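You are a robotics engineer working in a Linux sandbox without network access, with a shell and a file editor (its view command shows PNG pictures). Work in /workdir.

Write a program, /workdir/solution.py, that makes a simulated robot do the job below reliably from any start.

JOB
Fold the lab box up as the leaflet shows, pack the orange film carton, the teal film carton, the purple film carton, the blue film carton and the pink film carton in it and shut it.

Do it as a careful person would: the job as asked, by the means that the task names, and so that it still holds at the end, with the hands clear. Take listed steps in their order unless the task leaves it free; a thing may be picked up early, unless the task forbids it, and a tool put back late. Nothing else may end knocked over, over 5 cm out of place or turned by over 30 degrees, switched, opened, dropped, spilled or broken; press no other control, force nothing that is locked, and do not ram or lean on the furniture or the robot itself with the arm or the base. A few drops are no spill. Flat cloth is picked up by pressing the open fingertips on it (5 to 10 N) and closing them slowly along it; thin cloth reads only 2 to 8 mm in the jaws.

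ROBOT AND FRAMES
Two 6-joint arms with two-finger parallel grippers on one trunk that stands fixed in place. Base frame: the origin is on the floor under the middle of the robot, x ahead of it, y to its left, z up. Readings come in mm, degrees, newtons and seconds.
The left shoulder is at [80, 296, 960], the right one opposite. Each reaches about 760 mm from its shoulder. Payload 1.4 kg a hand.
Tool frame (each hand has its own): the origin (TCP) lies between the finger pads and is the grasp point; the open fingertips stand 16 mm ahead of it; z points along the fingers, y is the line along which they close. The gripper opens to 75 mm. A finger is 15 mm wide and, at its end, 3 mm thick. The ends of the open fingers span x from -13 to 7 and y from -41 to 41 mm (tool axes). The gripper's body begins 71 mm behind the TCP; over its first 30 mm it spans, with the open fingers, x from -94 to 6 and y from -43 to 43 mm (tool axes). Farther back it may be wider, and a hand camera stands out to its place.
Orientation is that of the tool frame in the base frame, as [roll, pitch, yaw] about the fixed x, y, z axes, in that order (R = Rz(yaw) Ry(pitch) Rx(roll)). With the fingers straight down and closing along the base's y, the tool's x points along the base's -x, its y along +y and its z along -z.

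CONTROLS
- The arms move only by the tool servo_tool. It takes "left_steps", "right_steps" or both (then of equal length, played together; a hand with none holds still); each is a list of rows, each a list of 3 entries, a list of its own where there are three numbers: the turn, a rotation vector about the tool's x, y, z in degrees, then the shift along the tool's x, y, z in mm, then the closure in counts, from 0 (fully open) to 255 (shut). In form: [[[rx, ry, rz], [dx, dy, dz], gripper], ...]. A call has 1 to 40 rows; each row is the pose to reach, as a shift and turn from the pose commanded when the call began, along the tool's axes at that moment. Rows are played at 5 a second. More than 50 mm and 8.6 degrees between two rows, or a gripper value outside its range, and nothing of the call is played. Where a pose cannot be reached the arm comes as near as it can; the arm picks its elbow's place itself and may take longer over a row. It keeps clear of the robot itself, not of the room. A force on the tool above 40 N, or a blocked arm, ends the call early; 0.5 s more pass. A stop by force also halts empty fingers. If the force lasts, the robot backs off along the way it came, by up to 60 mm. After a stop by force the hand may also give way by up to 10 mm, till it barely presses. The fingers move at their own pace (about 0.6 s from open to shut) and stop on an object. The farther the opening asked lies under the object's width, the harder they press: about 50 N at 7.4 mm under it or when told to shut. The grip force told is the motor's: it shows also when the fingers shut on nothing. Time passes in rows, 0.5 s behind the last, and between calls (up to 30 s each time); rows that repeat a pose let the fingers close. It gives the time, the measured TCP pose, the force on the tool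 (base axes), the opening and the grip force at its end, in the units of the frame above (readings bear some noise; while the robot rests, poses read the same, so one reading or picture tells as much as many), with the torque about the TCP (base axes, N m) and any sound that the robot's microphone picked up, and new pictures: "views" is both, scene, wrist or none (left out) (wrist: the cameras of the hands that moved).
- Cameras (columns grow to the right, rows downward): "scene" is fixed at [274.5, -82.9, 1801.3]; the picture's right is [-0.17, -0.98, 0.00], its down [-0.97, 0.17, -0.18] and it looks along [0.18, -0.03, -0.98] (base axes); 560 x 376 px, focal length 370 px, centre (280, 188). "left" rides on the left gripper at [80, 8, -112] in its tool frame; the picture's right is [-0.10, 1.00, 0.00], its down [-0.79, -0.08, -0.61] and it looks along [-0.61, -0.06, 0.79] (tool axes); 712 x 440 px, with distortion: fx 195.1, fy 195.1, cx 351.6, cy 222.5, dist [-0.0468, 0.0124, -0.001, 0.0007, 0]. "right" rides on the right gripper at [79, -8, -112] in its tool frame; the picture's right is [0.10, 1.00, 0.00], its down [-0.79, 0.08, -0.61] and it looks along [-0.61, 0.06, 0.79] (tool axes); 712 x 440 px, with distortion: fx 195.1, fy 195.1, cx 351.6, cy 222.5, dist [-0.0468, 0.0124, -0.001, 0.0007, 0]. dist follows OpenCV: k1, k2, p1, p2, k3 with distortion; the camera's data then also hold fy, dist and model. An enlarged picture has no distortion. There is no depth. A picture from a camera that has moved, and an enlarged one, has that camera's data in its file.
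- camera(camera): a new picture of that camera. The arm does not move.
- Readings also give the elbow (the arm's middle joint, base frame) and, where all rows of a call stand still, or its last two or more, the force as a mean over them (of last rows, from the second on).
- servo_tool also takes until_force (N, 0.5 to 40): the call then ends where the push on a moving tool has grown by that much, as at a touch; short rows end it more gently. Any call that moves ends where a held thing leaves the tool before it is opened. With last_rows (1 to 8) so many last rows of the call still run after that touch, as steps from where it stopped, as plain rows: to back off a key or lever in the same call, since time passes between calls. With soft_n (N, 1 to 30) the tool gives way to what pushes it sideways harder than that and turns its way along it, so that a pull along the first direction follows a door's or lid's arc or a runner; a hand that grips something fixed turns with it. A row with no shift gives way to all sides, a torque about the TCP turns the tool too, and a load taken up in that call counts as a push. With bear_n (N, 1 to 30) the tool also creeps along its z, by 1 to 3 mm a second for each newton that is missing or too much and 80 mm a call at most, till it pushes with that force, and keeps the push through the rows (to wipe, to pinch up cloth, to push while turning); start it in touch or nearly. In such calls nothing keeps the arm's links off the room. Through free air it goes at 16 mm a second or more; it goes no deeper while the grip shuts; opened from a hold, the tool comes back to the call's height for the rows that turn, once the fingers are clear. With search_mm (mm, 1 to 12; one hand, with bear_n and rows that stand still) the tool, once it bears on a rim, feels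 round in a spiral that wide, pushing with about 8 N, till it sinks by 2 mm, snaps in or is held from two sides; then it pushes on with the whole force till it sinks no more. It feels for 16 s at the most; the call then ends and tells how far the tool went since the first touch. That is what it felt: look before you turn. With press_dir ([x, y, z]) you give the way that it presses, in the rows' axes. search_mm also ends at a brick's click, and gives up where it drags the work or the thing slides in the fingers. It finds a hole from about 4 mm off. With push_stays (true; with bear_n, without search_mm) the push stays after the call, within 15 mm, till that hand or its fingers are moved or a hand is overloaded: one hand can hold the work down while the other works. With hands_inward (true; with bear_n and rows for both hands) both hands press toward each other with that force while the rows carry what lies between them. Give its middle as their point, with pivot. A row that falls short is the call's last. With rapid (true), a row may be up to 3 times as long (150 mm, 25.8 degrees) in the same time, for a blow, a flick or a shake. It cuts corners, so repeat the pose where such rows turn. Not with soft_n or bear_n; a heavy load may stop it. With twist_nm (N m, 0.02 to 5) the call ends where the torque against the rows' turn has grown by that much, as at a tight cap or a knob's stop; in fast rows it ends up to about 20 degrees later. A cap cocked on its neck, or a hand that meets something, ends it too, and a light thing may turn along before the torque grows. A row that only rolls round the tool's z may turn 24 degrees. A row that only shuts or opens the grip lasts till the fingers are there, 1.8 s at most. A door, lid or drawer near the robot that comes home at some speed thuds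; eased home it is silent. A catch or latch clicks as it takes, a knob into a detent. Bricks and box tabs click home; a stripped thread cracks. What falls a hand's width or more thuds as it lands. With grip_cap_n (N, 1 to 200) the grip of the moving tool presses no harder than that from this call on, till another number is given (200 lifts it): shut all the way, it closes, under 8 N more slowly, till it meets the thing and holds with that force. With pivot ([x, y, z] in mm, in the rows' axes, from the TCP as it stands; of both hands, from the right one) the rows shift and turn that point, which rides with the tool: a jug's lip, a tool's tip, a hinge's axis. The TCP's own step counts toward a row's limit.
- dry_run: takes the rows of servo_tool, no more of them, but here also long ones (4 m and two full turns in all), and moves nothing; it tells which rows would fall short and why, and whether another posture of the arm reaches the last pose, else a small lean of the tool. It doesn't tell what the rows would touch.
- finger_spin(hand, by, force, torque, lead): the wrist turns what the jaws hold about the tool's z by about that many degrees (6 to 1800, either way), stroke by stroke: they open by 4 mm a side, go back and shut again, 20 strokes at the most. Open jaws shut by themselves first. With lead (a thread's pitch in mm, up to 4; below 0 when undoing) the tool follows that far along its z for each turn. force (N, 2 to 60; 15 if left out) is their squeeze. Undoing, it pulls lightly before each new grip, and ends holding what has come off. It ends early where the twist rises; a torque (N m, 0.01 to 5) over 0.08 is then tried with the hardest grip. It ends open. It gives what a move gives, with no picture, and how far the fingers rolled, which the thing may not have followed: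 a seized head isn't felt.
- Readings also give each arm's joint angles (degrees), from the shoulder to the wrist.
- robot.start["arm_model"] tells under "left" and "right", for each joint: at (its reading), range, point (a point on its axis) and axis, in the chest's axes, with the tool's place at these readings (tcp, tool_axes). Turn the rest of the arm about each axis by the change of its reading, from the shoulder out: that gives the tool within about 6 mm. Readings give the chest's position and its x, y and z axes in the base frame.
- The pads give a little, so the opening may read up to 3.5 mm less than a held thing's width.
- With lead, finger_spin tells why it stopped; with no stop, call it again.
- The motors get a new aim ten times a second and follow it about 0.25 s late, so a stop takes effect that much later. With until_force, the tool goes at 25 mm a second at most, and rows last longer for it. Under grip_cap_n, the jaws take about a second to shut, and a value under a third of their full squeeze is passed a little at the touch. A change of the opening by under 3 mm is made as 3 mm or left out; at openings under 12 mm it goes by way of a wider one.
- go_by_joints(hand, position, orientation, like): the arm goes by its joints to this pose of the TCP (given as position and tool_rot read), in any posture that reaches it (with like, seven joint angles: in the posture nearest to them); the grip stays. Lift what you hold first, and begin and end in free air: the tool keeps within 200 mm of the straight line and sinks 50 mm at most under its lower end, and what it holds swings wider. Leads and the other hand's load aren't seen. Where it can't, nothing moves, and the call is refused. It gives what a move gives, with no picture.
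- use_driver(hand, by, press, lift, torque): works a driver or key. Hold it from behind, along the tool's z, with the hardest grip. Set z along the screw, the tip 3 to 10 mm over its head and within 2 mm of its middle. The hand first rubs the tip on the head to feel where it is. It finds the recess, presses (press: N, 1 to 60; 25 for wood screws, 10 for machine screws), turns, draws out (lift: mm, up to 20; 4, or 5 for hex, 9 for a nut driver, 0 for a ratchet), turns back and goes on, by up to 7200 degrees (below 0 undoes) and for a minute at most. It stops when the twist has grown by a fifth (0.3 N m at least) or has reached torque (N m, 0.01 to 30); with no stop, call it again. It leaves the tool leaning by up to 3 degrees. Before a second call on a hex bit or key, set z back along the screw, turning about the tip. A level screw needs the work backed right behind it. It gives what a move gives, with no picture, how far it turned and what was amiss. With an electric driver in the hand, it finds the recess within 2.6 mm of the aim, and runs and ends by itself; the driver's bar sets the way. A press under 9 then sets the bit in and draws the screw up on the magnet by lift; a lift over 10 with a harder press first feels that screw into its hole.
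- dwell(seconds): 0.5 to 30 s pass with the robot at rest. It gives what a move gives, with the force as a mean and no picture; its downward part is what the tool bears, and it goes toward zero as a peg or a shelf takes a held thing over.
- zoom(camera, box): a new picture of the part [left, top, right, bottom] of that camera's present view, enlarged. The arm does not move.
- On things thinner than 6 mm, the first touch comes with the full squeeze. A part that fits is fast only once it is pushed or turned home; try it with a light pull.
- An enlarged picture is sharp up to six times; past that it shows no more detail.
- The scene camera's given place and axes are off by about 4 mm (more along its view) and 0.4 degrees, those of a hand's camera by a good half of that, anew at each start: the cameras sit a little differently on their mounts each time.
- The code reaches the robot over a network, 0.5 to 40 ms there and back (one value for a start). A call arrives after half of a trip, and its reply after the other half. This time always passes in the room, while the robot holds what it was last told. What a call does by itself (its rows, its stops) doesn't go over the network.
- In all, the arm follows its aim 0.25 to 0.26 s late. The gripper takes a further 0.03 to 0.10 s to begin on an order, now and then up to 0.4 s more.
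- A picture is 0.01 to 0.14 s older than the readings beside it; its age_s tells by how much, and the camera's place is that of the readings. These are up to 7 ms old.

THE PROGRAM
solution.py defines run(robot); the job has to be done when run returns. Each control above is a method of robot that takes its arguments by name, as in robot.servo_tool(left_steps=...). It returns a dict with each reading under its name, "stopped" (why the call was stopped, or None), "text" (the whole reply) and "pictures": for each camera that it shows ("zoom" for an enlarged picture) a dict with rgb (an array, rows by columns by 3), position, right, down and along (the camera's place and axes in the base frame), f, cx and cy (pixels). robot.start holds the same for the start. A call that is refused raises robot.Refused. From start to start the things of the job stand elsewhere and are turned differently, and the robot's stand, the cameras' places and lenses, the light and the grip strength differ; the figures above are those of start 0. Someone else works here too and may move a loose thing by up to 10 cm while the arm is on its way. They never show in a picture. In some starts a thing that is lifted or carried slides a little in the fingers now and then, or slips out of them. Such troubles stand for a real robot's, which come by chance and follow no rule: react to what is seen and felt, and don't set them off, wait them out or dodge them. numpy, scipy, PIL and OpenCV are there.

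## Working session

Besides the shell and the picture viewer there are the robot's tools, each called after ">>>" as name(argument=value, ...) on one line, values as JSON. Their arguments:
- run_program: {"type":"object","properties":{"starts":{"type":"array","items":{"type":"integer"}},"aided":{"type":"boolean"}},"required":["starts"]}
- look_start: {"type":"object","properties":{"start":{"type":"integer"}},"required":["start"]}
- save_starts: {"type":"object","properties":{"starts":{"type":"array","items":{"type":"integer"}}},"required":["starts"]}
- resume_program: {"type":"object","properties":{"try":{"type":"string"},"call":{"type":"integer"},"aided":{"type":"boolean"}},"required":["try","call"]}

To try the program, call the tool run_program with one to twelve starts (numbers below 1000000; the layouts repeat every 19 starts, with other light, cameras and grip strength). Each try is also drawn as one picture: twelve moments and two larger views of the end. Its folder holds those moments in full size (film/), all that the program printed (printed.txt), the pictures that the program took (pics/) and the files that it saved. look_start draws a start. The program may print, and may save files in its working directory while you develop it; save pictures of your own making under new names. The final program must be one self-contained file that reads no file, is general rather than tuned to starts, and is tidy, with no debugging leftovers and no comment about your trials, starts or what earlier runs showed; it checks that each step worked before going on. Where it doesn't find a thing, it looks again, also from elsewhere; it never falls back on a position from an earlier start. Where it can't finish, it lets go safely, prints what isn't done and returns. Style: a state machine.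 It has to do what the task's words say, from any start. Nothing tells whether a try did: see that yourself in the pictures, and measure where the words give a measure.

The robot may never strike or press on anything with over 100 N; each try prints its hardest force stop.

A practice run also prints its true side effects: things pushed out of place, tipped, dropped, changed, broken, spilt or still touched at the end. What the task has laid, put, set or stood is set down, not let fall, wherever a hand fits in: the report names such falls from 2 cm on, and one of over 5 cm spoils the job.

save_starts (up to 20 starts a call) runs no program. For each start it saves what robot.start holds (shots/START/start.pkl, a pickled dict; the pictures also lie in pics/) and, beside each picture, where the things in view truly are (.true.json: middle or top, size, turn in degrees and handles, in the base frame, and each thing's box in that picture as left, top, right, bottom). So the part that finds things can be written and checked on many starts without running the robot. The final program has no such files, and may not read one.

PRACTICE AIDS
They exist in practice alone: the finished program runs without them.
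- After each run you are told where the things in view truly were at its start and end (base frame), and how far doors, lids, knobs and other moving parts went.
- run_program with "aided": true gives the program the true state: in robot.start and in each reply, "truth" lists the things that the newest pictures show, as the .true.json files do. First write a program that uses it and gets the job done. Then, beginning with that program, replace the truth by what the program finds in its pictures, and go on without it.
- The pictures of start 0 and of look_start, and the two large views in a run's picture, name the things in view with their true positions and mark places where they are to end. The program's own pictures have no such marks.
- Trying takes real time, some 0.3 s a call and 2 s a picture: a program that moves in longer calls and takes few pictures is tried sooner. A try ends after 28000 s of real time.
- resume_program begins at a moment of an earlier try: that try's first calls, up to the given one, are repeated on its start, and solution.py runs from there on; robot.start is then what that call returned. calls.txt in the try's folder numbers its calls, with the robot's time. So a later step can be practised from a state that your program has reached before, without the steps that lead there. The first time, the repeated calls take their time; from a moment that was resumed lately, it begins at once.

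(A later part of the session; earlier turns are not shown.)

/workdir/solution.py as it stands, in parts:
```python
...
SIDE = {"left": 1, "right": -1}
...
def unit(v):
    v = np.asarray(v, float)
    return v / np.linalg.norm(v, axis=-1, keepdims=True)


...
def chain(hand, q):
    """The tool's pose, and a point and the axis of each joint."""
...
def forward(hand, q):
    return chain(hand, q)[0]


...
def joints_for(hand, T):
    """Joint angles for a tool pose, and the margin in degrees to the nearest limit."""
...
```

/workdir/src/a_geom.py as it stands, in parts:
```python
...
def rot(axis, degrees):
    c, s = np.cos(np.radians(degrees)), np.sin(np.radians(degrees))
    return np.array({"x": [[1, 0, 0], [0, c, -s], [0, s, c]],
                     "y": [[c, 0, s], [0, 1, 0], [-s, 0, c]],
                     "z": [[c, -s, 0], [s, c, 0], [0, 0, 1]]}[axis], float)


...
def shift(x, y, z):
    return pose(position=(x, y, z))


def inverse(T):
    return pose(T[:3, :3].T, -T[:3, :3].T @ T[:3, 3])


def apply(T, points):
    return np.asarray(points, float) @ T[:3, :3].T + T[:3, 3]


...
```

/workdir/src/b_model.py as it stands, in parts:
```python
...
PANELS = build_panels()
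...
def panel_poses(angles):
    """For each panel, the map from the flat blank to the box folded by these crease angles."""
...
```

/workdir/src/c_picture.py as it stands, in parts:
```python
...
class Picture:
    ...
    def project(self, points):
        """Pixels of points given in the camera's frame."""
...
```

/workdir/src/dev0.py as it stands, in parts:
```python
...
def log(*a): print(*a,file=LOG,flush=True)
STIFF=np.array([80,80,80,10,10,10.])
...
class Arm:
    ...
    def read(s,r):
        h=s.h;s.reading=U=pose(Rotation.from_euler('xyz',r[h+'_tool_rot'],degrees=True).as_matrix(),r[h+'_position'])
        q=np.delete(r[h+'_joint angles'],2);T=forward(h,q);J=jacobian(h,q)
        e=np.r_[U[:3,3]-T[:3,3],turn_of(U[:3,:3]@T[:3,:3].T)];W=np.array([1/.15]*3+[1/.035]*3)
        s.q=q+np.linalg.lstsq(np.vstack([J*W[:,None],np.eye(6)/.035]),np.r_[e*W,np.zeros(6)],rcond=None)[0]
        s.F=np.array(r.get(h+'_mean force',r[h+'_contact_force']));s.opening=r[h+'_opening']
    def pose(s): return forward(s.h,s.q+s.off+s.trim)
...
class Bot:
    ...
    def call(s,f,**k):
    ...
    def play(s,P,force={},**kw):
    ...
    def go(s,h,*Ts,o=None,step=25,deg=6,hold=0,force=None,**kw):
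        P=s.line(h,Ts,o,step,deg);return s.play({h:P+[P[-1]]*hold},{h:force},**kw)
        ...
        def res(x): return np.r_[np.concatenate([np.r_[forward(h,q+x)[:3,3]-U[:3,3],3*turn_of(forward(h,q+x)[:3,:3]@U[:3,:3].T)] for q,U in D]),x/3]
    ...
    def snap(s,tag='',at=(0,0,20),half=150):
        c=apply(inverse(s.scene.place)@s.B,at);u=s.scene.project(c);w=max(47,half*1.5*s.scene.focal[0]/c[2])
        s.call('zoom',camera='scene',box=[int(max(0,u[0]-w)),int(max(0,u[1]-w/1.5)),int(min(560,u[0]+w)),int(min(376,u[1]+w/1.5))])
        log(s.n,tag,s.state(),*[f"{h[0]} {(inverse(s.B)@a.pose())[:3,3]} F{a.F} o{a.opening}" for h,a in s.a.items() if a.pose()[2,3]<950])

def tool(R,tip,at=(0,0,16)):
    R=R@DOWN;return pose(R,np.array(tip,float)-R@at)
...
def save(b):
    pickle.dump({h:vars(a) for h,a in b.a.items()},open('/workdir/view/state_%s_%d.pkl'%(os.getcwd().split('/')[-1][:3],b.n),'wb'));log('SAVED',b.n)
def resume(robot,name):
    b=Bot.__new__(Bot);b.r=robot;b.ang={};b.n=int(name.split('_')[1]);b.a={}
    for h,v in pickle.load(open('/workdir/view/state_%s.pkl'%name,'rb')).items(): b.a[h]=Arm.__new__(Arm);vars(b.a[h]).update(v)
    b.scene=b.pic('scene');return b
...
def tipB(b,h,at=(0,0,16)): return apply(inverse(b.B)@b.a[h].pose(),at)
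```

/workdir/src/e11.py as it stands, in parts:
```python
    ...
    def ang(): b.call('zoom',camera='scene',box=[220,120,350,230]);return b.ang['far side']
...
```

```bash
cd /workdir && cat >> src/dev0.py <<'EOF'
def angs(b,*names):
    P=panel_poses(b.ang)
    for n in names[:1]:
        c=apply(inverse(b.scene.place)@b.B@P[n],[*np.mean(PANELS[n][3],0),0]);u=b.scene.project(c);w=47
        b.call('zoom',camera='scene',box=[int(max(0,u[0]-w)),int(max(0,u[1]-w/1.2)),int(min(560,u[0]+w)),int(min(376,u[1]+w/1.2))])
    return [b.ang.get(n) for n in names]
EOF
cat > src/e12.py <<'EOF'
def run(robot):
    b=resume(robot,'014_40');B=b.B
    h='left';at=(0,-3,16);R=rot('x',-10)
    for names,X,H,L,N,tops in ((('far front ear','far side'),102,73.2,59.3,4,(15,25,40)),(('front','rim','inner'),0,76.5,100.3,6,(15,25,45))):
      for top in tops:
        B=b.B;log('TRY',names,top)
        b.go(h,B@tool(R,[X,H+L+14,50],at),B@tool(R,[X,H+L+14,12],at),o=0)
        b.go(h,B@tool(R,[X,H+L+10,-2],at),step=3,force=np.array([0,0,-3]),hold=1)
        z0=tipB(b,h,at)[2]
        if b.ang[names[0]]>3: break
        b.go(h,B@tool(R,[X,H+L-3,z0],at),step=2,force=B[:3,:3]@[0,-N,-3],hold=5);p=tipB(b,h,at);c=p-[0,L,0];log(p)
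        for a1 in range(5,top+1,5):
            P=[]
            for a in np.radians(np.linspace(a1-5,a1,4)[1:]):
                u=np.array([0,np.cos(a),np.sin(a)]);t=np.array([0,-u[2],u[1]]);P.append((B@tool(R,c+L*u,at),0,B[:3,:3]@(-N*u*max(0,1-a*a/1.)+t*min(1,a*4)*N/3)))
            b.play({h:P});log(a1,angs(b,*names),tipB(b,h,at)-p,b.a[h].F)
        b.go(h,b.a[h].goal,hold=3)
        b.go(h,B@shift(0,40,0)@inverse(B)@b.a[h].goal,step=5);log('released',angs(b,*names));b.call('dwell',seconds=10);log('10 s',angs(b,*names))
      if b.ang[names[0]]<3: continue
      r=L-12;c=np.array([X,c[1]+2,z0]);a0=0
      for top in (30,45,60,75,90,90,105,120)[:8 if X else 4]:
        pt=lambda a:B@tool(R,c+r*np.array([0,np.cos(np.radians(a)),np.sin(np.radians(a))])+[0,12*max(0,np.cos(np.radians(a))),0],at)
        b.go(h,*[pt(a) for a in np.arange(a0,top+1,5)],hold=1);log('push',top,angs(b,*names),b.a[h].F)
        a0=max(0,top-55);b.go(h,*[pt(a) for a in np.arange(top,a0-1,-5)]);log('released',angs(b,*names));b.call('dwell',seconds=10);log('10 s',angs(b,*names))
      b.go(h,shift(0,20,60)@b.a[h].goal)
    b.call('dwell',seconds=30);b.snap();save(b)
EOF
./mk e12
```

```text
(no output)
```

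>>> resume_program(try="014_start8", call=40, aided=true)

```text
start 8: the program ran to its end; ended at 346 s after 144 calls; force stops 0; side effects: lab box is still touched; picture: runs/022_start8/film.png
truly, at the start (base frame, mm): lab box middle [332.0, 26.0, 741.0], turned 173.0 degrees; orange film carton middle [370.0, 309.0, 754.0], turned 34.0 degrees; lab box inside top [331.0, 25.0, 743.0], turned 173.0 degrees; teal film carton middle [511.0, 356.0, 754.0], turned -177.0 degrees; purple film carton middle [538.0, 54.0, 754.0], turned -69.0 degrees; blue film carton middle [502.0, -155.0, 758.0], turned -170.0 degrees; pink film carton middle [510.0, -221.0, 758.0], turned 180.0 degrees; lab box wall top middle [348.0, 154.0, 741.0], turned to -0.0 degrees (shut 90.0, open 0.0); lab box front wall middle [345.0, 126.0, 741.0], turned to -0.0 degrees (shut 90.0, open 0.0); lab box right front ear middle [240.0, 142.0, 741.0], turned to -0.0 degrees (shut 90.0, open 0.0); lab box inner wall middle [352.0, 180.0, 741.0], turned to 0.0 degrees (shut 90.0, open 0.0); lab box right side middle [227.0, 40.0, 741.0], turned to -0.0 degrees (shut 90.0, open 0.0); lab box left front ear middle [449.0, 115.0, 741.0], turned to -0.0 degrees (shut 90.0, open 0.0); lab box lid flap middle [295.0, -258.0, 741.0], turned to 0.0 degrees (shut 90.0, open 0.0); lab box left side middle [436.0, 13.0, 741.0], turned to -0.0 degrees (shut 90.0, open 0.0); lab box back wall middle [319.0, -73.0, 741.0], turned to -0.0 degrees (shut 90.0, open 0.0)
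truly, at the end (base frame, mm): lab box middle [334.0, 30.0, 741.0], turned 173.0 degrees; orange film carton middle [370.0, 309.0, 754.0], turned 34.0 degrees; lab box inside top [334.0, 28.0, 743.0], turned 173.0 degrees; teal film carton middle [511.0, 356.0, 754.0], turned -177.0 degrees; purple film carton middle [538.0, 54.0, 754.0], turned -69.0 degrees; blue film carton middle [502.0, -155.0, 758.0], turned -170.0 degrees; pink film carton middle [510.0, -221.0, 758.0], turned 180.0 degrees; lab box back wall middle [322.0, -70.0, 741.0], turned to 0.0 degrees (shut 90.0, open 0.0); lab box inner wall middle [354.0, 183.0, 742.0], turned to 0.3 degrees (shut 90.0, open 0.0); lab box wall top middle [351.0, 157.0, 742.0], turned to 0.1 degrees (shut 90.0, open 0.0); lab box left side middle [439.0, 16.0, 741.0], turned to 0.0 degrees (shut 90.0, open 0.0); lab box right side middle [230.0, 43.0, 741.0], turned to 0.0 degrees (shut 90.0, open 0.0); lab box left back ear middle [426.0, -83.0, 742.0], turned to 0.0 degrees (shut 90.0, open 0.0); lab box front wall middle [347.0, 130.0, 742.0], turned to 0.0 degrees (shut 90.0, open 0.0); lab box right back ear middle [217.0, -57.0, 742.0], turned to 0.0 degrees (shut 90.0, open 0.0); lab box lid middle [310.0, -165.0, 741.0], turned to -0.0 degrees (shut 90.0, open 0.0)
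truly, parts that move: lab box wall top turns from 90 (shut) to 0 (open) degrees: -0 at the start, -0 to 4.7 on the way, 0.1 at the end; lab box front wall turns from 90 (shut) to 0 (open) degrees: -0 at the start, -0 to 6.5 on the way, 0 at the end; lab box right front ear turns from 90 (shut) to 0 (open) degrees: -0 at the start, -0 to -0 on the way, -0 at the end; lab box inner wall turns from 90 (shut) to 0 (open) degrees: 0 at the start, 0 to 4.1 on the way, 0.3 at the end; lab box right side turns from 90 (shut) to 0 (open) degrees: -0 at the start, -0 to -0 on the way, 0 at the end; lab box left front ear turns from 90 (shut) to 0 (open) degrees: -0 at the start, -0 to 20.9 on the way, 3 at the end; lab box lid flap turns from 90 (shut) to 0 (open) degrees: 0 at the start, 0 to 0 on the way, 0 at the end; lab box left side turns from 90 (shut) to 0 (open) degrees: -0 at the start, -0 to -0 on the way, 0 at the end
```

```bash
cd /workdir && cat runs/022_start8/log.txt | sed 's/ r \[.*//'
```

```text
TRY ('far front ear', 'far side') 15
[101.7 125.6   0.1]
5 [1.5, 0.0] [ 0.8 -0.2  2.7] [ 0.8  5.  -2.7]
10 [5.6, 0.0] [ 0.9 -0.5  7.1] [ 0.9  5.3 -2.7]
15 [11.8, 0.0] [ 0.8 -1.8 13.5] [ 1.7  3.9 -2. ]
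released [0.0, 0.0]
10 s [0.0, 0.0]
TRY ('far front ear', 'far side') 25
[ 99.4 126.    0.1]
5 [3.6, 0.0] [ 0.5 -0.7  5. ] [ 5.3  2.9 -2.8]
10 [5.6, 0.0] [ 0.5 -1.1  7. ] [ 1.2  5.2 -2.1]
15 [11.7, 0.0] [ 0.5 -1.8 13.4] [ 1.4  4.8 -3. ]
20 [16.3, 0.0] [ 0.5 -2.7 18.1] [ 0.   5.  -2.1]
25 [20.9, 0.0] [ 0.6 -4.3 22.4] [ 0.9  5.5 -1.8]
released [3.4, 0.0]
10 s [3.4, 0.0]
TRY ('far front ear', 'far side') 40
push 30 [5.8, 0.0] [ 0.2  0.7 -2.7]
released [0.3, 0.0]
10 s [0.3, 0.0]
push 45 [3.0, 0.0] [ 0.1  1.3 -2.8]
released [-0.0, 0.0]
10 s [-0.0, 0.0]
push 60 [3.0, 0.0] [-0.2  0.3 -2.1]
released [3.0, 0.0]
10 s [3.0, 0.0]
push 75 [3.0, 0.0] [-5.7  2.6  0.1]
released [3.0, 0.0]
10 s [3.0, 0.0]
push 90 [3.0, 0.0] [-6.4  2.8  0.9]
released [3.0, 0.0]
10 s [3.0, 0.0]
push 90 [3.0, 0.0] [-5.7  2.7 -0.7]
released [3.0, 0.0]
10 s [3.0, 0.0]
push 105 [3.0, 0.0] [-5.7  3.5  1. ]
released [3.0, 0.0]
10 s [3.0, 0.0]
push 120 [3.0, 0.0] [-5.1  2.6  0.8]
released [3.0, 0.0]
10 s [3.0, 0.0]
TRY ('front', 'rim', 'inner') 15
[  5.  171.5   1.4]
5 [-0.0, -0.0, 0.0] [  1.5 -25.9  13.2] [ 0.6  0.4 -2.6]
10 [-0.0, -0.0, 0.0] [  2.3 -26.9  23.4] [ 0.2  0.3 -2. ]
15 [-0.0, -0.0, 0.0] [  3.2 -27.5  31. ] [-0.2  0.9 -2.4]
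released [-0.0, -0.0, 0.0]
10 s [-0.0, -0.0, 0.0]
TRY ('front', 'rim', 'inner') 25
[  1.3 171.7   0.6]
5 [2.9, 1.7, 1.4] [ 0.  -0.3  8. ] [ 0.8  6.5 -2.8]
10 [-0.0, 0.8, 1.0] [  0.2 -12.3  19. ] [ 0.4  0.5 -3.1]
15 [-0.0, 0.8, 1.0] [  2.4 -26.9  31. ] [ 0.1  0.6 -2.5]
20 [-0.0, 0.8, 1.0] [  1.  -29.4  38.6] [ 0.8  0.5 -2.8]
25 [-0.0, 0.8, 1.0] [  2.3 -31.9  46.8] [-0.1  0.6 -1.9]
released [-0.0, 0.8, 0.9]
10 s [-0.0, 0.8, 0.9]
TRY ('front', 'rim', 'inner') 45
[  0.6 171.8   0.6]
5 [3.4, 1.8, 1.4] [ 0.1 -0.2  8. ] [ 0.2  7.4 -2. ]
10 [6.5, 4.7, 4.1] [ 0.1 -1.7 18.2] [ 0.9  5.6 -2.2]
15 [0.0, 0.1, 0.3] [ -0.3 -14.7  28.5] [ 0.4  1.  -2.9]
20 [0.0, 0.1, 0.3] [  2.  -29.4  38.2] [ 1.   1.1 -2.3]
25 [0.0, 0.1, 0.3] [  2.2 -31.6  45.9] [ 1.2  0.3 -2.7]
30 [0.0, 0.1, 0.3] [  1.1 -35.4  53.7] [ 0.7  1.5 -2.4]
35 [0.0, 0.1, 0.3] [  0.7 -37.3  60.9] [-0.4  0.4 -2.4]
40 [0.0, 0.1, 0.3] [ -0.2 -39.7  66.7] [-0.7 -0.1 -1.6]
45 [0.0, 0.1, 0.3] [  1.2 -42.4  73.3] [ 0.8  0.  -1.7]
released [0.0, 0.1, 0.3]
10 s [0.0, 0.1, 0.3]
184  ([334.0, 30.0, 741.0], 173.0, 0, {'far front ear': 3.0}) l [ -2.8 187.6  86.9] F[ 4.1 -1.3 -1.1] o0.0
SAVED 184
```

```bash
cd /workdir && cat > src/dev1.py <<'EOF'
_S=pickle.load(open('/workdir/view/col.pkl','rb'))[0];_S[1]=(0,-44,0,-110,27);_S[:,4]=np.maximum(_S[:,4],2)
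_I=_S[:,0].astype(int);_d=np.flatnonzero(_I==1);_J=np.r_[_I,_I[_d]+1];_X=_S[np.r_[np.arange(len(_I)),_d],1:]
def spheres(h,T,o):
    q=joints_for(h,T)[0];_,P,X=chain(h,q);s=SIDE[h]
    F=[T@np.diag([1,s,1,1.])]+[T@shift(0,k*o/2,0)@np.diag([1,k,1,1.]) for k in(1,-1)]
    z=T[:3,2];x=X[4]*-s;F.append(pose(np.c_[x,np.cross(z,x),z],P[4]))
    z=unit(P[4]-P[3]);F.append(pose(np.c_[x,np.cross(z,x),z],P[4]))
    z=unit(P[3]-P[2]);y=X[3];F.append(pose(np.c_[np.cross(y,z),y,z],P[3]));F=np.array(F)[_J]
    return np.einsum('kij,kj->ki',F[:,:3,:3],_X[:,:3])+F[:,:3,3]
def gap(a,b): return (np.linalg.norm(a[...,:,None,:]-b[...,None,:,:],axis=-1)-_X[:,3][:,None]-_X[:,3]).min()
def bodygap(a):
    k=_J<5;a=a[k];r=_X[k,3]
    return min((np.hypot(np.maximum(a[:,0]-163,0),np.maximum(a[:,2]-862,0))-r).min(),(a[:,0]-130-r)[_J[k]<3].min())
def loaded(h,T,F,at=(0,0,16)):
    q=joints_for(h,T)[0];U,pts,axs=chain(h,q);return forward(h,q+np.degrees(np.cross(axs,apply(U,at)-pts)@np.array(F)/1000/STIFF))
def lowgap(a): return (a[:,2]-_X[:,3]-740)[(_J==0)|(_J>2)].min()
EOF
cat > mk <<'EOF'
#!/bin/bash
cd /workdir; cat src/[a-d]_*.py src/dev0.py src/dev1.py src/$1.py > solution.py
EOF
cat > tools/env.py <<'EOF'
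import os;os.chdir('/tmp')
for f in 'a_geom b_model c_picture d_tips dev0 dev1'.split(): exec(open('/workdir/src/%s.py'%f).read())
os.chdir('/workdir')
EOF
cat > tools/s1.py <<'EOF'
exec(open('/workdir/tools/env.py').read())
B=pose(rot('z',-7),[332,26,740])
for s,h,g in ((1,'left','right'),(-1,'left','right')):
  for Y in (40,):
    L=[]
    for lean,a,F in ((0,0,(-6,0,-3)),(25,0,(-9,0,-3)),(25,20,(-10,0,4)),(30,60,(-7,0,3)),(35,90,(-8,0,0)),(35,110,(-8,0,-3))):
        r=np.radians(a);T=B@tool(rot('y',s*5)@rot('x',-lean)@rot('z',-90),[s*(84.5+47*np.cos(r)),Y,35*np.sin(r)]);U=loaded(h,T,np.array(F)*[s,1,1]);L.append(spheres(h,U,0))
        print(a,joints_for(h,T)[1].round(),joints_for(h,U)[1].round(),bodygap(L[-1]).round(),(U-T)[:3,3])
    L=np.array(L);res=[]
    for X in (-20,10):
      for yaw in range(-90,160,30):
        for lx in (0,20,35,50):
          for ly in (-40,-20,0,20,40):
            T=B@tool(rot('x',lx)@rot('y',ly)@rot('z',yaw),[s*X,Y-15,3]);U=loaded(g,T,(0,0,-25));m=min(joints_for(g,T)[1],joints_for(g,U)[1])
            if m<6: continue
            a=spheres(g,U,0);c=spheres(g,T,0)
            if min(bodygap(a),bodygap(c))>10 and lowgap(c)>30: res.append((round(min(gap(L,a),gap(L,c))),X,yaw,lx,ly,round(m),round(lowgap(c))))
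    for X in (-20,10): print(s,[r for r in sorted(res)[::-1] if r[1]==X][:7])
EOF
python3 tools/s1.py
```

```text
0 18.0 12.0 226.0 [-46.3   6.8 -13.2]
0 40.0 28.0 211.0 [-78.3  14.2 -15.1]
20 39.0 26.0 212.0 [-73.5   3.4   5.6]
60 44.0 35.0 208.0 [-51.1   1.    2.6]
90 50.0 41.0 178.0 [-63.2   7.6  -6.2]
110 51.0 44.0 158.0 [-68.5  14.9 -13.6]
1 [(13, -20, 120, 35, 0, 49, 60), (9, -20, 90, 0, -20, 51, 51), (2, -20, 90, 20, -20, 60, 63), (0, -20, -30, 35, 0, 36, 31), (-4, -20, 120, 0, -20, 53, 46), (-4, -20, 90, 35, 0, 53, 51), (-5, -20, 60, 35, 0, 56, 56)]
1 [(1, 10, 120, 20, -20, 60, 49), (0, 10, 150, 35, 0, 29, 49), (-2, 10, 90, 35, -20, 47, 46), (-3, 10, 120, 0, -20, 52, 46), (-4, 10, 120, 35, 0, 53, 60), (-4, 10, 90, 20, -20, 63, 63), (-5, 10, 150, 20, 0, 29, 61)]
0 44.0 44.0 -5.0 [ 26.7 -10.6   3.6]
0 22.0 23.0 13.0 [ 49.8 -13.   16. ]
20 23.0 26.0 41.0 [ 67.7 -31.5  34.6]
60 25.0 27.0 54.0 [ 52.6 -22.6  26.8]
90 27.0 29.0 81.0 [ 57.2 -14.   24.7]
110 30.0 31.0 88.0 [52.1 -5.5 16.5]
-1 [(43, -20, 60, 35, 20, 49, 41), (41, -20, 30, 35, 20, 49, 34), (36, -20, 60, 20, 20, 34, 55), (35, -20, 30, 20, 20, 33, 53), (26, -20, 30, 35, 0, 64, 47), (25, -20, 90, 35, 20, 50, 42), (25, -20, 0, 20, 20, 35, 39)]
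-1 [(28, 10, 30, 35, 20, 49, 34), (16, 10, 30, 20, 20, 40, 53), (15, 10, 60, 35, 20, 50, 41), (14, 10, 30, 35, 0, 59, 47), (9, 10, 60, 20, 20, 40, 55), (7, 10, 0, 20, 20, 42, 39), (4, 10, 90, 35, 20, 50, 42)]
```

```bash
cd /workdir && cat > src/e11.py <<'EOF'
def run(robot):
    b=resume(robot,'012_20');B=b.B
    h='left';a=b.a[h];Y=0
    for s,name in ((1,'far side'),(-1,'near side')):
        ang=lambda:angs(b,name)[0]
        R=rot('z',-90);B=b.B
        def P(phi,o,X=56,z=3): return B@tool(rot('y',-s*phi)@R,[s*X,Y,z],(0,-s*(o/2+1.5),16))
        def rep(t):
            T=inverse(B)@a.pose();log(t,ang(),np.degrees(np.arcsin(s*T[2,1])).round(1),a.opening,b.last['left_grip_force'],tipB(b,h,(0,-s*(a.opening/2+1.5),16)),b.tb['centre'],b.tb['yaw'],b.tb['tilt'],a.F,b.last['left_wrist_torque'])
        b.go(h,P(-3,75,z=80),P(-3,75,z=12),o=75);a.at=(0,-s*30,16)
        b.go(h,P(-3,75,z=1),step=3);b.go(h,a.goal,force=np.array([0,0,-26]),hold=5)
        z=tipB(b,h,(0,-s*39,16));log('in',z,tipB(b,h,(0,s*39,16)));z=z[2]
        F=B[:3,:3]@np.array([-s*9,0,-26.])
        b.play({h:[(P(-3,70,z=z),0,F)]*7},grip_cap_n=13);rep('pinch');a.at=(0,-s*30,16)
        p0=-3
        for phi in (2,6,10,15,20,25,30,35,40)[:9 if s>0 else 8]:
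            o=a.opening
            b.play({h:[(P(x,o,z=z),0,F) for x in np.linspace(p0,phi,4)[1:]]});p0=phi;rep(phi)
            if a.opening<30: return
        o=a.opening;F=np.array([0,0,-6.])
        b.play({h:[(P(phi,o,z=z),0,np.array([0,0,-26.]))]*6+[(P(phi,x,z=z),x,F) for x in np.linspace(o,75,5)[1:]]});rep('open')
        b.go(h,P(0,75,z=z+8),P(-10,75,X=77,z=z+8));rep('free');save(b)
        B=b.B;b.go(h,P(-10,45,X=77,z=z+8),o=45,hold=2);a.at=(0,0,16);b.go(h,P(-10,45,X=77,z=z+4),hold=1)
        for o in (36,28,20,12,6,0):
            b.play({h:[(P(-10,max(o,3),X=77,z=z+o/12),o,np.array([0,0,-3.]))]*3},grip_cap_n=200);rep('close %d'%o)
        for top in (10,20):
            p0=-5
            for phi in range(0,top+1,5):
                b.play({h:[(P(x,3,X=78.5,z=z+1),0,np.array([0,0,-3.])) for x in np.linspace(p0,phi,4)[1:]]});p0=phi;rep(phi)
            b.go(h,P(top-20,3,X=78.5,z=z+3));rep('back');b.go(h,a.goal,o=40,hold=3);rep('open')
            b.call('dwell',seconds=10);rep('10 s')
            if top==10: b.go(h,a.goal,o=0,hold=3)
        b.go(h,shift(0,0,80)@a.goal);b.snap();save(b)
EOF
./mk e11
```

```text
(no output)
```

>>> resume_program(try="012_start8", call=20, aided=true)

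```text
start 8: the program ran to its end; ended at 43 s after 14 calls; force stops 0; side effects: lab box is still touched; picture: runs/023_start8/film.png
truly, at the start (base frame, mm): lab box middle [332.0, 26.0, 741.0], turned 173.0 degrees; orange film carton middle [370.0, 309.0, 754.0], turned 34.0 degrees; lab box inside top [331.0, 25.0, 743.0], turned 173.0 degrees; teal film carton middle [511.0, 356.0, 754.0], turned -177.0 degrees; purple film carton middle [538.0, 54.0, 754.0], turned -69.0 degrees; blue film carton middle [502.0, -155.0, 758.0], turned -170.0 degrees; pink film carton middle [510.0, -221.0, 758.0], turned 180.0 degrees; lab box wall top middle [348.0, 154.0, 741.0], turned to -0.0 degrees (shut 90.0, open 0.0); lab box front wall middle [345.0, 126.0, 741.0], turned to -0.0 degrees (shut 90.0, open 0.0); lab box right front ear middle [240.0, 142.0, 741.0], turned to -0.0 degrees (shut 90.0, open 0.0); lab box inner wall middle [352.0, 180.0, 741.0], turned to 0.0 degrees (shut 90.0, open 0.0); lab box right side middle [227.0, 40.0, 741.0], turned to -0.0 degrees (shut 90.0, open 0.0); lab box left front ear middle [449.0, 115.0, 741.0], turned to -0.0 degrees (shut 90.0, open 0.0); lab box lid flap middle [295.0, -258.0, 741.0], turned to 0.0 degrees (shut 90.0, open 0.0); lab box left side middle [436.0, 13.0, 741.0], turned to -0.0 degrees (shut 90.0, open 0.0); lab box back wall middle [319.0, -73.0, 741.0], turned to -0.0 degrees (shut 90.0, open 0.0)
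truly, at the end (base frame, mm): lab box middle [322.0, 27.0, 741.0], turned 172.0 degrees; orange film carton middle [370.0, 309.0, 754.0], turned 34.0 degrees; lab box inside top [322.0, 25.0, 743.0], turned 172.0 degrees; teal film carton middle [511.0, 356.0, 754.0], turned -177.0 degrees; purple film carton middle [538.0, 54.0, 754.0], turned -69.0 degrees; blue film carton middle [502.0, -155.0, 758.0], turned -170.0 degrees; pink film carton middle [510.0, -221.0, 758.0], turned 180.0 degrees; lab box left side middle [427.0, 13.0, 743.0], turned to 2.8 degrees (shut 90.0, open 0.0); lab box left back ear middle [413.0, -87.0, 743.0], turned to 0.0 degrees (shut 90.0, open 0.0); lab box left front ear middle [441.0, 114.0, 743.0], turned to 0.0 degrees (shut 90.0, open 0.0); lab box front wall middle [336.0, 127.0, 742.0], turned to 0.1 degrees (shut 90.0, open 0.0); lab box back wall middle [309.0, -73.0, 742.0], turned to 0.0 degrees (shut 90.0, open 0.0); lab box wall top middle [340.0, 154.0, 742.0], turned to 0.0 degrees (shut 90.0, open 0.0); lab box lid flap middle [283.0, -257.0, 742.0], turned to 0.0 degrees (shut 90.0, open 0.0); lab box inner wall middle [343.0, 181.0, 742.0], turned to -0.0 degrees (shut 90.0, open 0.0); lab box right side middle [218.0, 41.0, 742.0], turned to 0.0 degrees (shut 90.0, open 0.0)
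truly, parts that move: lab box wall top turns from 90 (shut) to 0 (open) degrees: -0 at the start, -0 to -0 on the way, 0 at the end; lab box front wall turns from 90 (shut) to 0 (open) degrees: -0 at the start, -0 to 0.1 on the way, 0.1 at the end; lab box right front ear turns from 90 (shut) to 0 (open) degrees: -0 at the start, -0 to -0 on the way, -0 at the end; lab box inner wall turns from 90 (shut) to 0 (open) degrees: 0 at the start, 0 to 0 on the way, -0 at the end; lab box right side turns from 90 (shut) to 0 (open) degrees: -0 at the start, -0 to -0 on the way, 0 at the end; lab box left front ear turns from 90 (shut) to 0 (open) degrees: -0 at the start, -0 to -0 on the way, 0 at the end; lab box lid flap turns from 90 (shut) to 0 (open) degrees: 0 at the start, 0 to 0 on the way, 0 at the end; lab box left side turns from 90 (shut) to 0 (open) degrees: -0 at the start, -0 to 14.9 on the way, 2.8 at the end
```

```bash
cd /workdir && cat runs/023_start8/log.txt | sed 's/ r \[.*//'
```

```text
in [56.1 -2.3  0.7] [134.1  -2.   -2.3]
pinch -0.0 -3.2 68.3 11.6 [51.2 -1.7  0.6] [333.0, 26.0, 741.0] 173.0 0 [ 5.3 -0.8 23.8] [0.13, 0.2, 0.02]
2 4.1 -0.2 66.9 15.5 [51.  -1.5  0.6] [327.0, 27.0, 741.0] 172.0 0 [ 8.4 -1.1 24.8] [0.1, 0.62, -0.14]
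6 9.1 3.3 66.7 13.8 [50.4 -1.1  0.4] [327.0, 27.0, 741.0] 172.0 0 [ 9.8 -3.  24.2] [0.14, 0.78, -0.11]
10 14.9 7.2 66.2 10.9 [49.7 -0.7  0.2] [327.0, 27.0, 741.0] 172.0 0 [10.3 -3.3 24. ] [0.16, 0.82, -0.07]
15 2.8 8.1 17.2 0.2 [51.4  1.  -0. ] [322.0, 27.0, 741.0] 172.0 0 [ 3.5 -2.9 26.7] [0.03, 0.12, -0.04]
```

```bash
cd /workdir && cat > src/e11.py <<'EOF'
def run(robot):
    b=resume(robot,'012_20');B=b.B
    h='left';a=b.a[h];Y=0
    for s,name in ((1,'far side'),(-1,'near side')):
        ang=lambda:angs(b,name)[0]
        R=rot('z',-90);B=b.B
        def P(phi,o,X=70,z=3): return B@tool(rot('y',-s*phi)@R,[s*X,Y,z],(0,-s*(o/2+1.5),16))
        def rep(t):
            T=inverse(B)@a.pose();log(t,ang(),np.degrees(np.arcsin(s*T[2,1])).round(1),a.opening,b.last['left_grip_force'],tipB(b,h,(0,-s*(a.opening/2+1.5),16)),b.tb['centre'],b.tb['yaw'],b.tb['tilt'],a.F,b.last['left_wrist_torque'])
        b.go(h,P(-3,66,z=80),P(-3,66,z=12),o=66);a.at=(0,-s*22,16)
        b.go(h,P(-3,66,z=1),step=3);b.go(h,a.goal,force=np.array([0,0,-26]),hold=5)
        z=tipB(b,h,(0,-s*34,16));log('in',z,tipB(b,h,(0,s*34,16)));z=z[2]
        b.play({h:[(P(-3,58,z=z),0,np.array([0,0,-26]))]*5},grip_cap_n=8);rep('touch');w=a.opening
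        F=B[:3,:3]@np.array([-s*7,0,-26.])
        b.play({h:[(P(-3,w,z=z),w-3.3,F)]*6},grip_cap_n=200);rep('pinch');a.at=(0,-s*30,16)
        p0=-3
        for phi in (2,6,10,15,20,25,30,35,40,45,50)[:11 if s>0 else 8]:
            o=a.opening
            b.play({h:[(P(x,o,z=z),w-3.3-3.1*(phi>12)-3.1*(phi>32),F) for x in np.linspace(p0,phi,4)[1:]]});p0=phi;rep(phi)
            if phi>5 and b.ang[name]<4: return
        o=a.opening;F=np.array([0,0,-6.])
        b.play({h:[(P(phi,o,z=z),a.open,np.array([0,0,-26.]))]*5+[(P(phi,x,z=z),x,F) for x in np.linspace(o,66,5)[1:]]});rep('open')
        b.go(h,P(0,66,z=z+8),P(-10,66,X=77,z=z+8));rep('free');save(b)
        B=b.B;b.go(h,P(-10,45,X=77,z=z+8),o=45,hold=2);a.at=(0,0,16);b.go(h,P(-10,45,X=77,z=z+4),hold=1)
        for o in (36,28,20,12,6,0):
            b.play({h:[(P(-10,max(o,3),X=77,z=z+o/12),o,np.array([0,0,-3.]))]*3},grip_cap_n=200);rep('close %d'%o)
        for top in (10,20):
            p0=-5
            for phi in range(0,top+1,5):
                b.play({h:[(P(x,3,X=78.5,z=z+1),0,np.array([0,0,-3.])) for x in np.linspace(p0,phi,4)[1:]]});p0=phi;rep(phi)
            b.go(h,P(top-20,3,X=78.5,z=z+3));rep('back');b.go(h,a.goal,o=40,hold=3);rep('open')
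            b.call('dwell',seconds=10);rep('10 s')
            if top==10: b.go(h,a.goal,o=0,hold=3)
        b.go(h,shift(0,0,80)@a.goal);b.snap();save(b)
EOF
./mk e11
```

```text
(no output)
```

>>> resume_program(try="012_start8", call=20, aided=true)

```text
start 8: the program ran to its end; ended at 41 s after 16 calls; force stops 0; side effects: lab box is still touched; picture: runs/024_start8/film.png
truly, at the start (base frame, mm): lab box middle [332.0, 26.0, 741.0], turned 173.0 degrees; orange film carton middle [370.0, 309.0, 754.0], turned 34.0 degrees; lab box inside top [331.0, 25.0, 743.0], turned 173.0 degrees; teal film carton middle [511.0, 356.0, 754.0], turned -177.0 degrees; purple film carton middle [538.0, 54.0, 754.0], turned -69.0 degrees; blue film carton middle [502.0, -155.0, 758.0], turned -170.0 degrees; pink film carton middle [510.0, -221.0, 758.0], turned 180.0 degrees; lab box wall top middle [348.0, 154.0, 741.0], turned to -0.0 degrees (shut 90.0, open 0.0); lab box front wall middle [345.0, 126.0, 741.0], turned to -0.0 degrees (shut 90.0, open 0.0); lab box right front ear middle [240.0, 142.0, 741.0], turned to -0.0 degrees (shut 90.0, open 0.0); lab box inner wall middle [352.0, 180.0, 741.0], turned to 0.0 degrees (shut 90.0, open 0.0); lab box right side middle [227.0, 40.0, 741.0], turned to -0.0 degrees (shut 90.0, open 0.0); lab box left front ear middle [449.0, 115.0, 741.0], turned to -0.0 degrees (shut 90.0, open 0.0); lab box lid flap middle [295.0, -258.0, 741.0], turned to 0.0 degrees (shut 90.0, open 0.0); lab box left side middle [436.0, 13.0, 741.0], turned to -0.0 degrees (shut 90.0, open 0.0); lab box back wall middle [319.0, -73.0, 741.0], turned to -0.0 degrees (shut 90.0, open 0.0)
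truly, at the end (base frame, mm): lab box middle [329.0, 26.0, 741.0], turned 173.0 degrees; orange film carton middle [370.0, 309.0, 754.0], turned 34.0 degrees; lab box inside top [329.0, 25.0, 743.0], turned 173.0 degrees; teal film carton middle [511.0, 356.0, 754.0], turned -177.0 degrees; purple film carton middle [538.0, 54.0, 754.0], turned -69.0 degrees; blue film carton middle [502.0, -155.0, 758.0], turned -170.0 degrees; pink film carton middle [510.0, -221.0, 758.0], turned 180.0 degrees; lab box left side middle [434.0, 13.0, 742.0], turned to 0.2 degrees (shut 90.0, open 0.0); lab box left back ear middle [421.0, -86.0, 742.0], turned to 0.0 degrees (shut 90.0, open 0.0); lab box left front ear middle [447.0, 115.0, 742.0], turned to 0.0 degrees (shut 90.0, open 0.0); lab box front wall middle [342.0, 126.0, 742.0], turned to 0.0 degrees (shut 90.0, open 0.0); lab box back wall middle [316.0, -73.0, 742.0], turned to 0.0 degrees (shut 90.0, open 0.0); lab box wall top middle [345.0, 154.0, 742.0], turned to -0.0 degrees (shut 90.0, open 0.0); lab box lid flap middle [292.0, -258.0, 742.0], turned to -0.0 degrees (shut 90.0, open 0.0); lab box lid middle [304.0, -168.0, 742.0], turned to -0.0 degrees (shut 90.0, open 0.0); lab box inner wall middle [349.0, 180.0, 742.0], turned to -0.0 degrees (shut 90.0, open 0.0)
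truly, parts that move: lab box wall top turns from 90 (shut) to 0 (open) degrees: -0 at the start, -0 to -0 on the way, -0 at the end; lab box front wall turns from 90 (shut) to 0 (open) degrees: -0 at the start, -0 to -0 on the way, 0 at the end; lab box right front ear turns from 90 (shut) to 0 (open) degrees: -0 at the start, -0 to -0 on the way, -0 at the end; lab box inner wall turns from 90 (shut) to 0 (open) degrees: 0 at the start, 0 to 0 on the way, -0 at the end; lab box right side turns from 90 (shut) to 0 (open) degrees: -0 at the start, -0 to -0 on the way, -0 at the end; lab box left front ear turns from 90 (shut) to 0 (open) degrees: -0 at the start, -0 to -0 on the way, 0 at the end; lab box lid flap turns from 90 (shut) to 0 (open) degrees: 0 at the start, 0 to 0 on the way, -0 at the end; lab box left side turns from 90 (shut) to 0 (open) degrees: -0 at the start, -0 to 14.4 on the way, 0.2 at the end
```

```bash
cd /workdir && cat runs/024_start8/log.txt | sed 's/ r \[.*//'
```

```text
in [70.2 -2.2  0.7] [138.1  -2.3  -2.4]
touch 0.1 -2.8 54.7 23.4 [70.8 -1.4  1.2] [333.0, 26.0, 741.0] 173.0 0 [ 0.6 -1.9 24.7] [0.25, 0.54, 0.03]
pinch -0.0 -3.8 54.7 17.6 [64.  -1.6 -0.7] [333.0, 26.0, 741.0] 173.0 0 [ 6.6 -0.3 27. ] [0.05, 0.5, -0.13]
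2 5.6 1.0 54.5 16.6 [64.9 -1.7  0.1] [332.0, 26.0, 741.0] 173.0 0 [ 8.  -2.3 24.3] [0.11, 0.64, -0.09]
6 10.2 4.8 54.3 16.0 [63.7 -1.1  0.2] [332.0, 26.0, 741.0] 173.0 0 [ 8.1 -1.9 24.1] [0.15, 0.6, -0.1]
10 14.4 8.3 54.1 14.1 [63.3 -1.6  0.1] [332.0, 27.0, 741.0] 173.0 0 [ 7.6 -1.7 23.2] [0.1, 0.65, -0.13]
15 0.2 13.2 47.1 0.0 [67.9 -0.5 -0.3] [329.0, 26.0, 741.0] 173.0 0 [ 7.4 -1.8 23.5] [0.11, 0.4, -0.07]
```

```bash
cd /workdir && cat > src/e13.py <<'EOF'
def run(robot):
    b=resume(robot,'012_20');B=b.B
    h='left';a=b.a[h];Y=60;s=1;name='far side';ims=[]
    ang=lambda:angs(b,name)[0]
    R=rot('z',-90);B=b.B
    def P(phi,o,X=70,z=3): return B@tool(rot('y',-s*phi)@R,[s*X,Y,z],(0,-s*(o/2+1.5),16))
    def rep(t):
        T=inverse(B)@a.pose();log(t,ang(),np.degrees(np.arcsin(s*T[2,1])).round(1),a.opening,b.last['left_grip_force'],tipB(b,h,(0,-s*(a.opening/2+1.5),16)),b.tb['centre'],a.F,b.last['left_wrist_torque'])
        ims.append(b.call('zoom',camera=h,box=[328,175,446,248])['pictures']['zoom']['rgb'])
        pickle.dump(ims,open('ims.pkl','wb'))
    b.go(h,P(-3,66,z=80),P(-3,66,z=12),o=66);a.at=(0,-s*22,16)
    b.go(h,P(-3,66,z=1),step=3);b.go(h,a.goal,force=np.array([0,0,-26]),hold=5)
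    z=tipB(b,h,(0,-s*34,16));log('in',z,tipB(b,h,(0,s*34,16)));z=z[2];rep('down')
    F=B[:3,:3]@np.array([-s*7,0,-26.]);w=54.7
    b.play({h:[(P(-3,w,z=z),w-3.3,F)]*6},grip_cap_n=200);rep('pinch');a.at=(0,-s*30,16)
    p0=-3
    for phi in (2,6,8,10,12,14,16,18,20,22):
        o=a.opening
        b.play({h:[(P(x,o,z=z),w-3.3,F) for x in np.linspace(p0,phi,4)[1:]]});p0=phi;rep(phi)
        if phi>5 and b.ang[name]<4: return
EOF
./mk e13
```

```text
(no output)
```

>>> resume_program(try="012_start8", call=20, aided=true)

```text
start 8: the program ran to its end; ended at 47 s after 39 calls; force stops 0; side effects: lab box is still touched; lab box left side is still touched; picture: runs/025_start8/film.png
truly, at the start (base frame, mm): lab box middle [332.0, 26.0, 741.0], turned 173.0 degrees; orange film carton middle [370.0, 309.0, 754.0], turned 34.0 degrees; lab box inside top [331.0, 25.0, 743.0], turned 173.0 degrees; teal film carton middle [511.0, 356.0, 754.0], turned -177.0 degrees; purple film carton middle [538.0, 54.0, 754.0], turned -69.0 degrees; blue film carton middle [502.0, -155.0, 758.0], turned -170.0 degrees; pink film carton middle [510.0, -221.0, 758.0], turned 180.0 degrees; lab box wall top middle [348.0, 154.0, 741.0], turned to -0.0 degrees (shut 90.0, open 0.0); lab box front wall middle [345.0, 126.0, 741.0], turned to -0.0 degrees (shut 90.0, open 0.0); lab box right front ear middle [240.0, 142.0, 741.0], turned to -0.0 degrees (shut 90.0, open 0.0); lab box inner wall middle [352.0, 180.0, 741.0], turned to 0.0 degrees (shut 90.0, open 0.0); lab box right side middle [227.0, 40.0, 741.0], turned to -0.0 degrees (shut 90.0, open 0.0); lab box left front ear middle [449.0, 115.0, 741.0], turned to -0.0 degrees (shut 90.0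, open 0.0); lab box lid flap middle [295.0, -258.0, 741.0], turned to 0.0 degrees (shut 90.0, open 0.0); lab box left side middle [436.0, 13.0, 741.0], turned to -0.0 degrees (shut 90.0, open 0.0); lab box back wall middle [319.0, -73.0, 741.0], turned to -0.0 degrees (shut 90.0, open 0.0)
truly, at the end (base frame, mm): lab box middle [334.0, 27.0, 742.0], turned 172.0 degrees; orange film carton middle [370.0, 309.0, 754.0], turned 34.0 degrees; lab box inside top [333.0, 25.0, 743.0], turned 172.0 degrees; teal film carton middle [511.0, 356.0, 754.0], turned -177.0 degrees; purple film carton middle [538.0, 54.0, 754.0], turned -69.0 degrees; blue film carton middle [502.0, -155.0, 758.0], turned -170.0 degrees; pink film carton middle [510.0, -221.0, 758.0], turned 180.0 degrees; lab box left front ear middle [449.0, 114.0, 753.0], turned to 0.0 degrees (shut 90.0, open 0.0); lab box left side middle [435.0, 13.0, 753.0], turned to 28.5 degrees (shut 90.0, open 0.0); lab box front wall middle [347.0, 126.0, 742.0], turned to 0.0 degrees (shut 90.0, open 0.0); lab box wall top middle [351.0, 154.0, 742.0], turned to -0.0 degrees (shut 90.0, open 0.0); lab box inner wall middle [354.0, 180.0, 742.0], turned to -0.0 degrees (shut 90.0, open 0.0); lab box left back ear middle [422.0, -86.0, 753.0], turned to 0.0 degrees (shut 90.0, open 0.0); lab box lid flap middle [295.0, -258.0, 741.0], turned to 0.0 degrees (shut 90.0, open 0.0); lab box lid middle [307.0, -168.0, 742.0], turned to -0.0 degrees (shut 90.0, open 0.0); lab box back wall middle [320.0, -73.0, 742.0], turned to 0.0 degrees (shut 90.0, open 0.0)
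truly, parts that move: lab box wall top turns from 90 (shut) to 0 (open) degrees: -0 at the start, -0 to -0 on the way, -0 at the end; lab box front wall turns from 90 (shut) to 0 (open) degrees: -0 at the start, -0 to -0 on the way, 0 at the end; lab box right front ear turns from 90 (shut) to 0 (open) degrees: -0 at the start, -0 to -0 on the way, -0 at the end; lab box inner wall turns from 90 (shut) to 0 (open) degrees: 0 at the start, 0 to 0 on the way, -0 at the end; lab box right side turns from 90 (shut) to 0 (open) degrees: -0 at the start, -0 to -0 on the way, -0 at the end; lab box left front ear turns from 90 (shut) to 0 (open) degrees: -0 at the start, -0 to -0 on the way, 0 at the end; lab box lid flap turns from 90 (shut) to 0 (open) degrees: 0 at the start, 0 to 0 on the way, 0 at the end; lab box left side turns from 90 (shut) to 0 (open) degrees: -0 at the start, -0 to 28.5 on the way, 28.5 at the end
```

```bash
cd /workdir && cat runs/025_start8/log.txt | sed 's/ r \[.*//'; python3 -c "
import pickle,numpy as np,cv2
I=[np.array(i,'u1')[:,:,::-1] for i in pickle.load(open('runs/025_start8/ims.pkl','rb'))];h,w=I[0].shape[:2]
I=[cv2.resize((255*(i[h//5:h*3//4,w//3:w*2//3]/255)**.6).astype('u1'),(360,360),interpolation=cv2.INTER_CUBIC) for i in I]
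while len(I)%4:I.append(I[0]*0)
cv2.imwrite('view/a.png',np.vstack([np.hstack(I[k:k+4]) for k in range(0,len(I),4)]))"
```

```text
in [69.2 58.6  0. ] [137.1  58.   -3. ]
down 0.0 -2.6 65.5 0.0 [68.9 58.6  0. ] [332.0, 27.0, 742.0] [-2.9  1.2 27.8] [-0.1, -0.12, 0.0]
pinch 1.5 -2.6 54.3 15.6 [65.2 59.5 -0. ] [334.0, 27.0, 742.0] [ 6.6 -2.1 24.1] [0.24, 0.44, -0.14]
2 6.4 1.5 54.1 14.6 [64.  59.4  0.1] [334.0, 27.0, 742.0] [ 7.5 -0.7 24.7] [0.12, 0.68, -0.17]
6 10.8 5.2 53.8 12.7 [63.4 59.9 -0.1] [334.0, 27.0, 742.0] [ 9.  -2.1 23.9] [0.12, 0.64, -0.12]
8 12.9 7.0 53.6 12.7 [63.2 59.7 -0.2] [334.0, 27.0, 742.0] [ 8.  -0.9 24.4] [0.18, 0.65, -0.21]
10 15.0 8.9 53.6 11.8 [62.8 60.  -0.4] [334.0, 27.0, 742.0] [ 9.1 -1.5 24. ] [0.16, 0.65, -0.16]
12 17.2 10.7 53.4 10.7 [62.7 60.2 -0.5] [334.0, 27.0, 742.0] [ 9.1 -0.6 23.4] [0.15, 0.66, -0.13]
14 19.5 12.7 53.1 10.4 [62.5 60.1 -0.6] [334.0, 27.0, 742.0] [ 9.2 -1.3 23.3] [0.13, 0.6, -0.13]
16 21.7 14.7 53.1 8.5 [62.1 60.4 -0.6] [334.0, 27.0, 742.0] [ 8.  -2.2 24. ] [0.11, 0.6, -0.15]
18 23.7 16.5 52.9 8.2 [61.9 60.6 -0.9] [334.0, 27.0, 742.0] [ 9.4 -2.  23.6] [0.11, 0.58, -0.12]
20 26.0 18.5 52.9 6.6 [61.7 60.7 -1.1] [334.0, 27.0, 741.0] [ 8.7 -1.5 23.2] [0.12, 0.53, -0.15]
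22 28.4 20.5 52.7 6.0 [61.5 60.7 -1. ] [334.0, 27.0, 742.0] [ 9.6 -1.2 24. ] [0.13, 0.5, -0.11]
```

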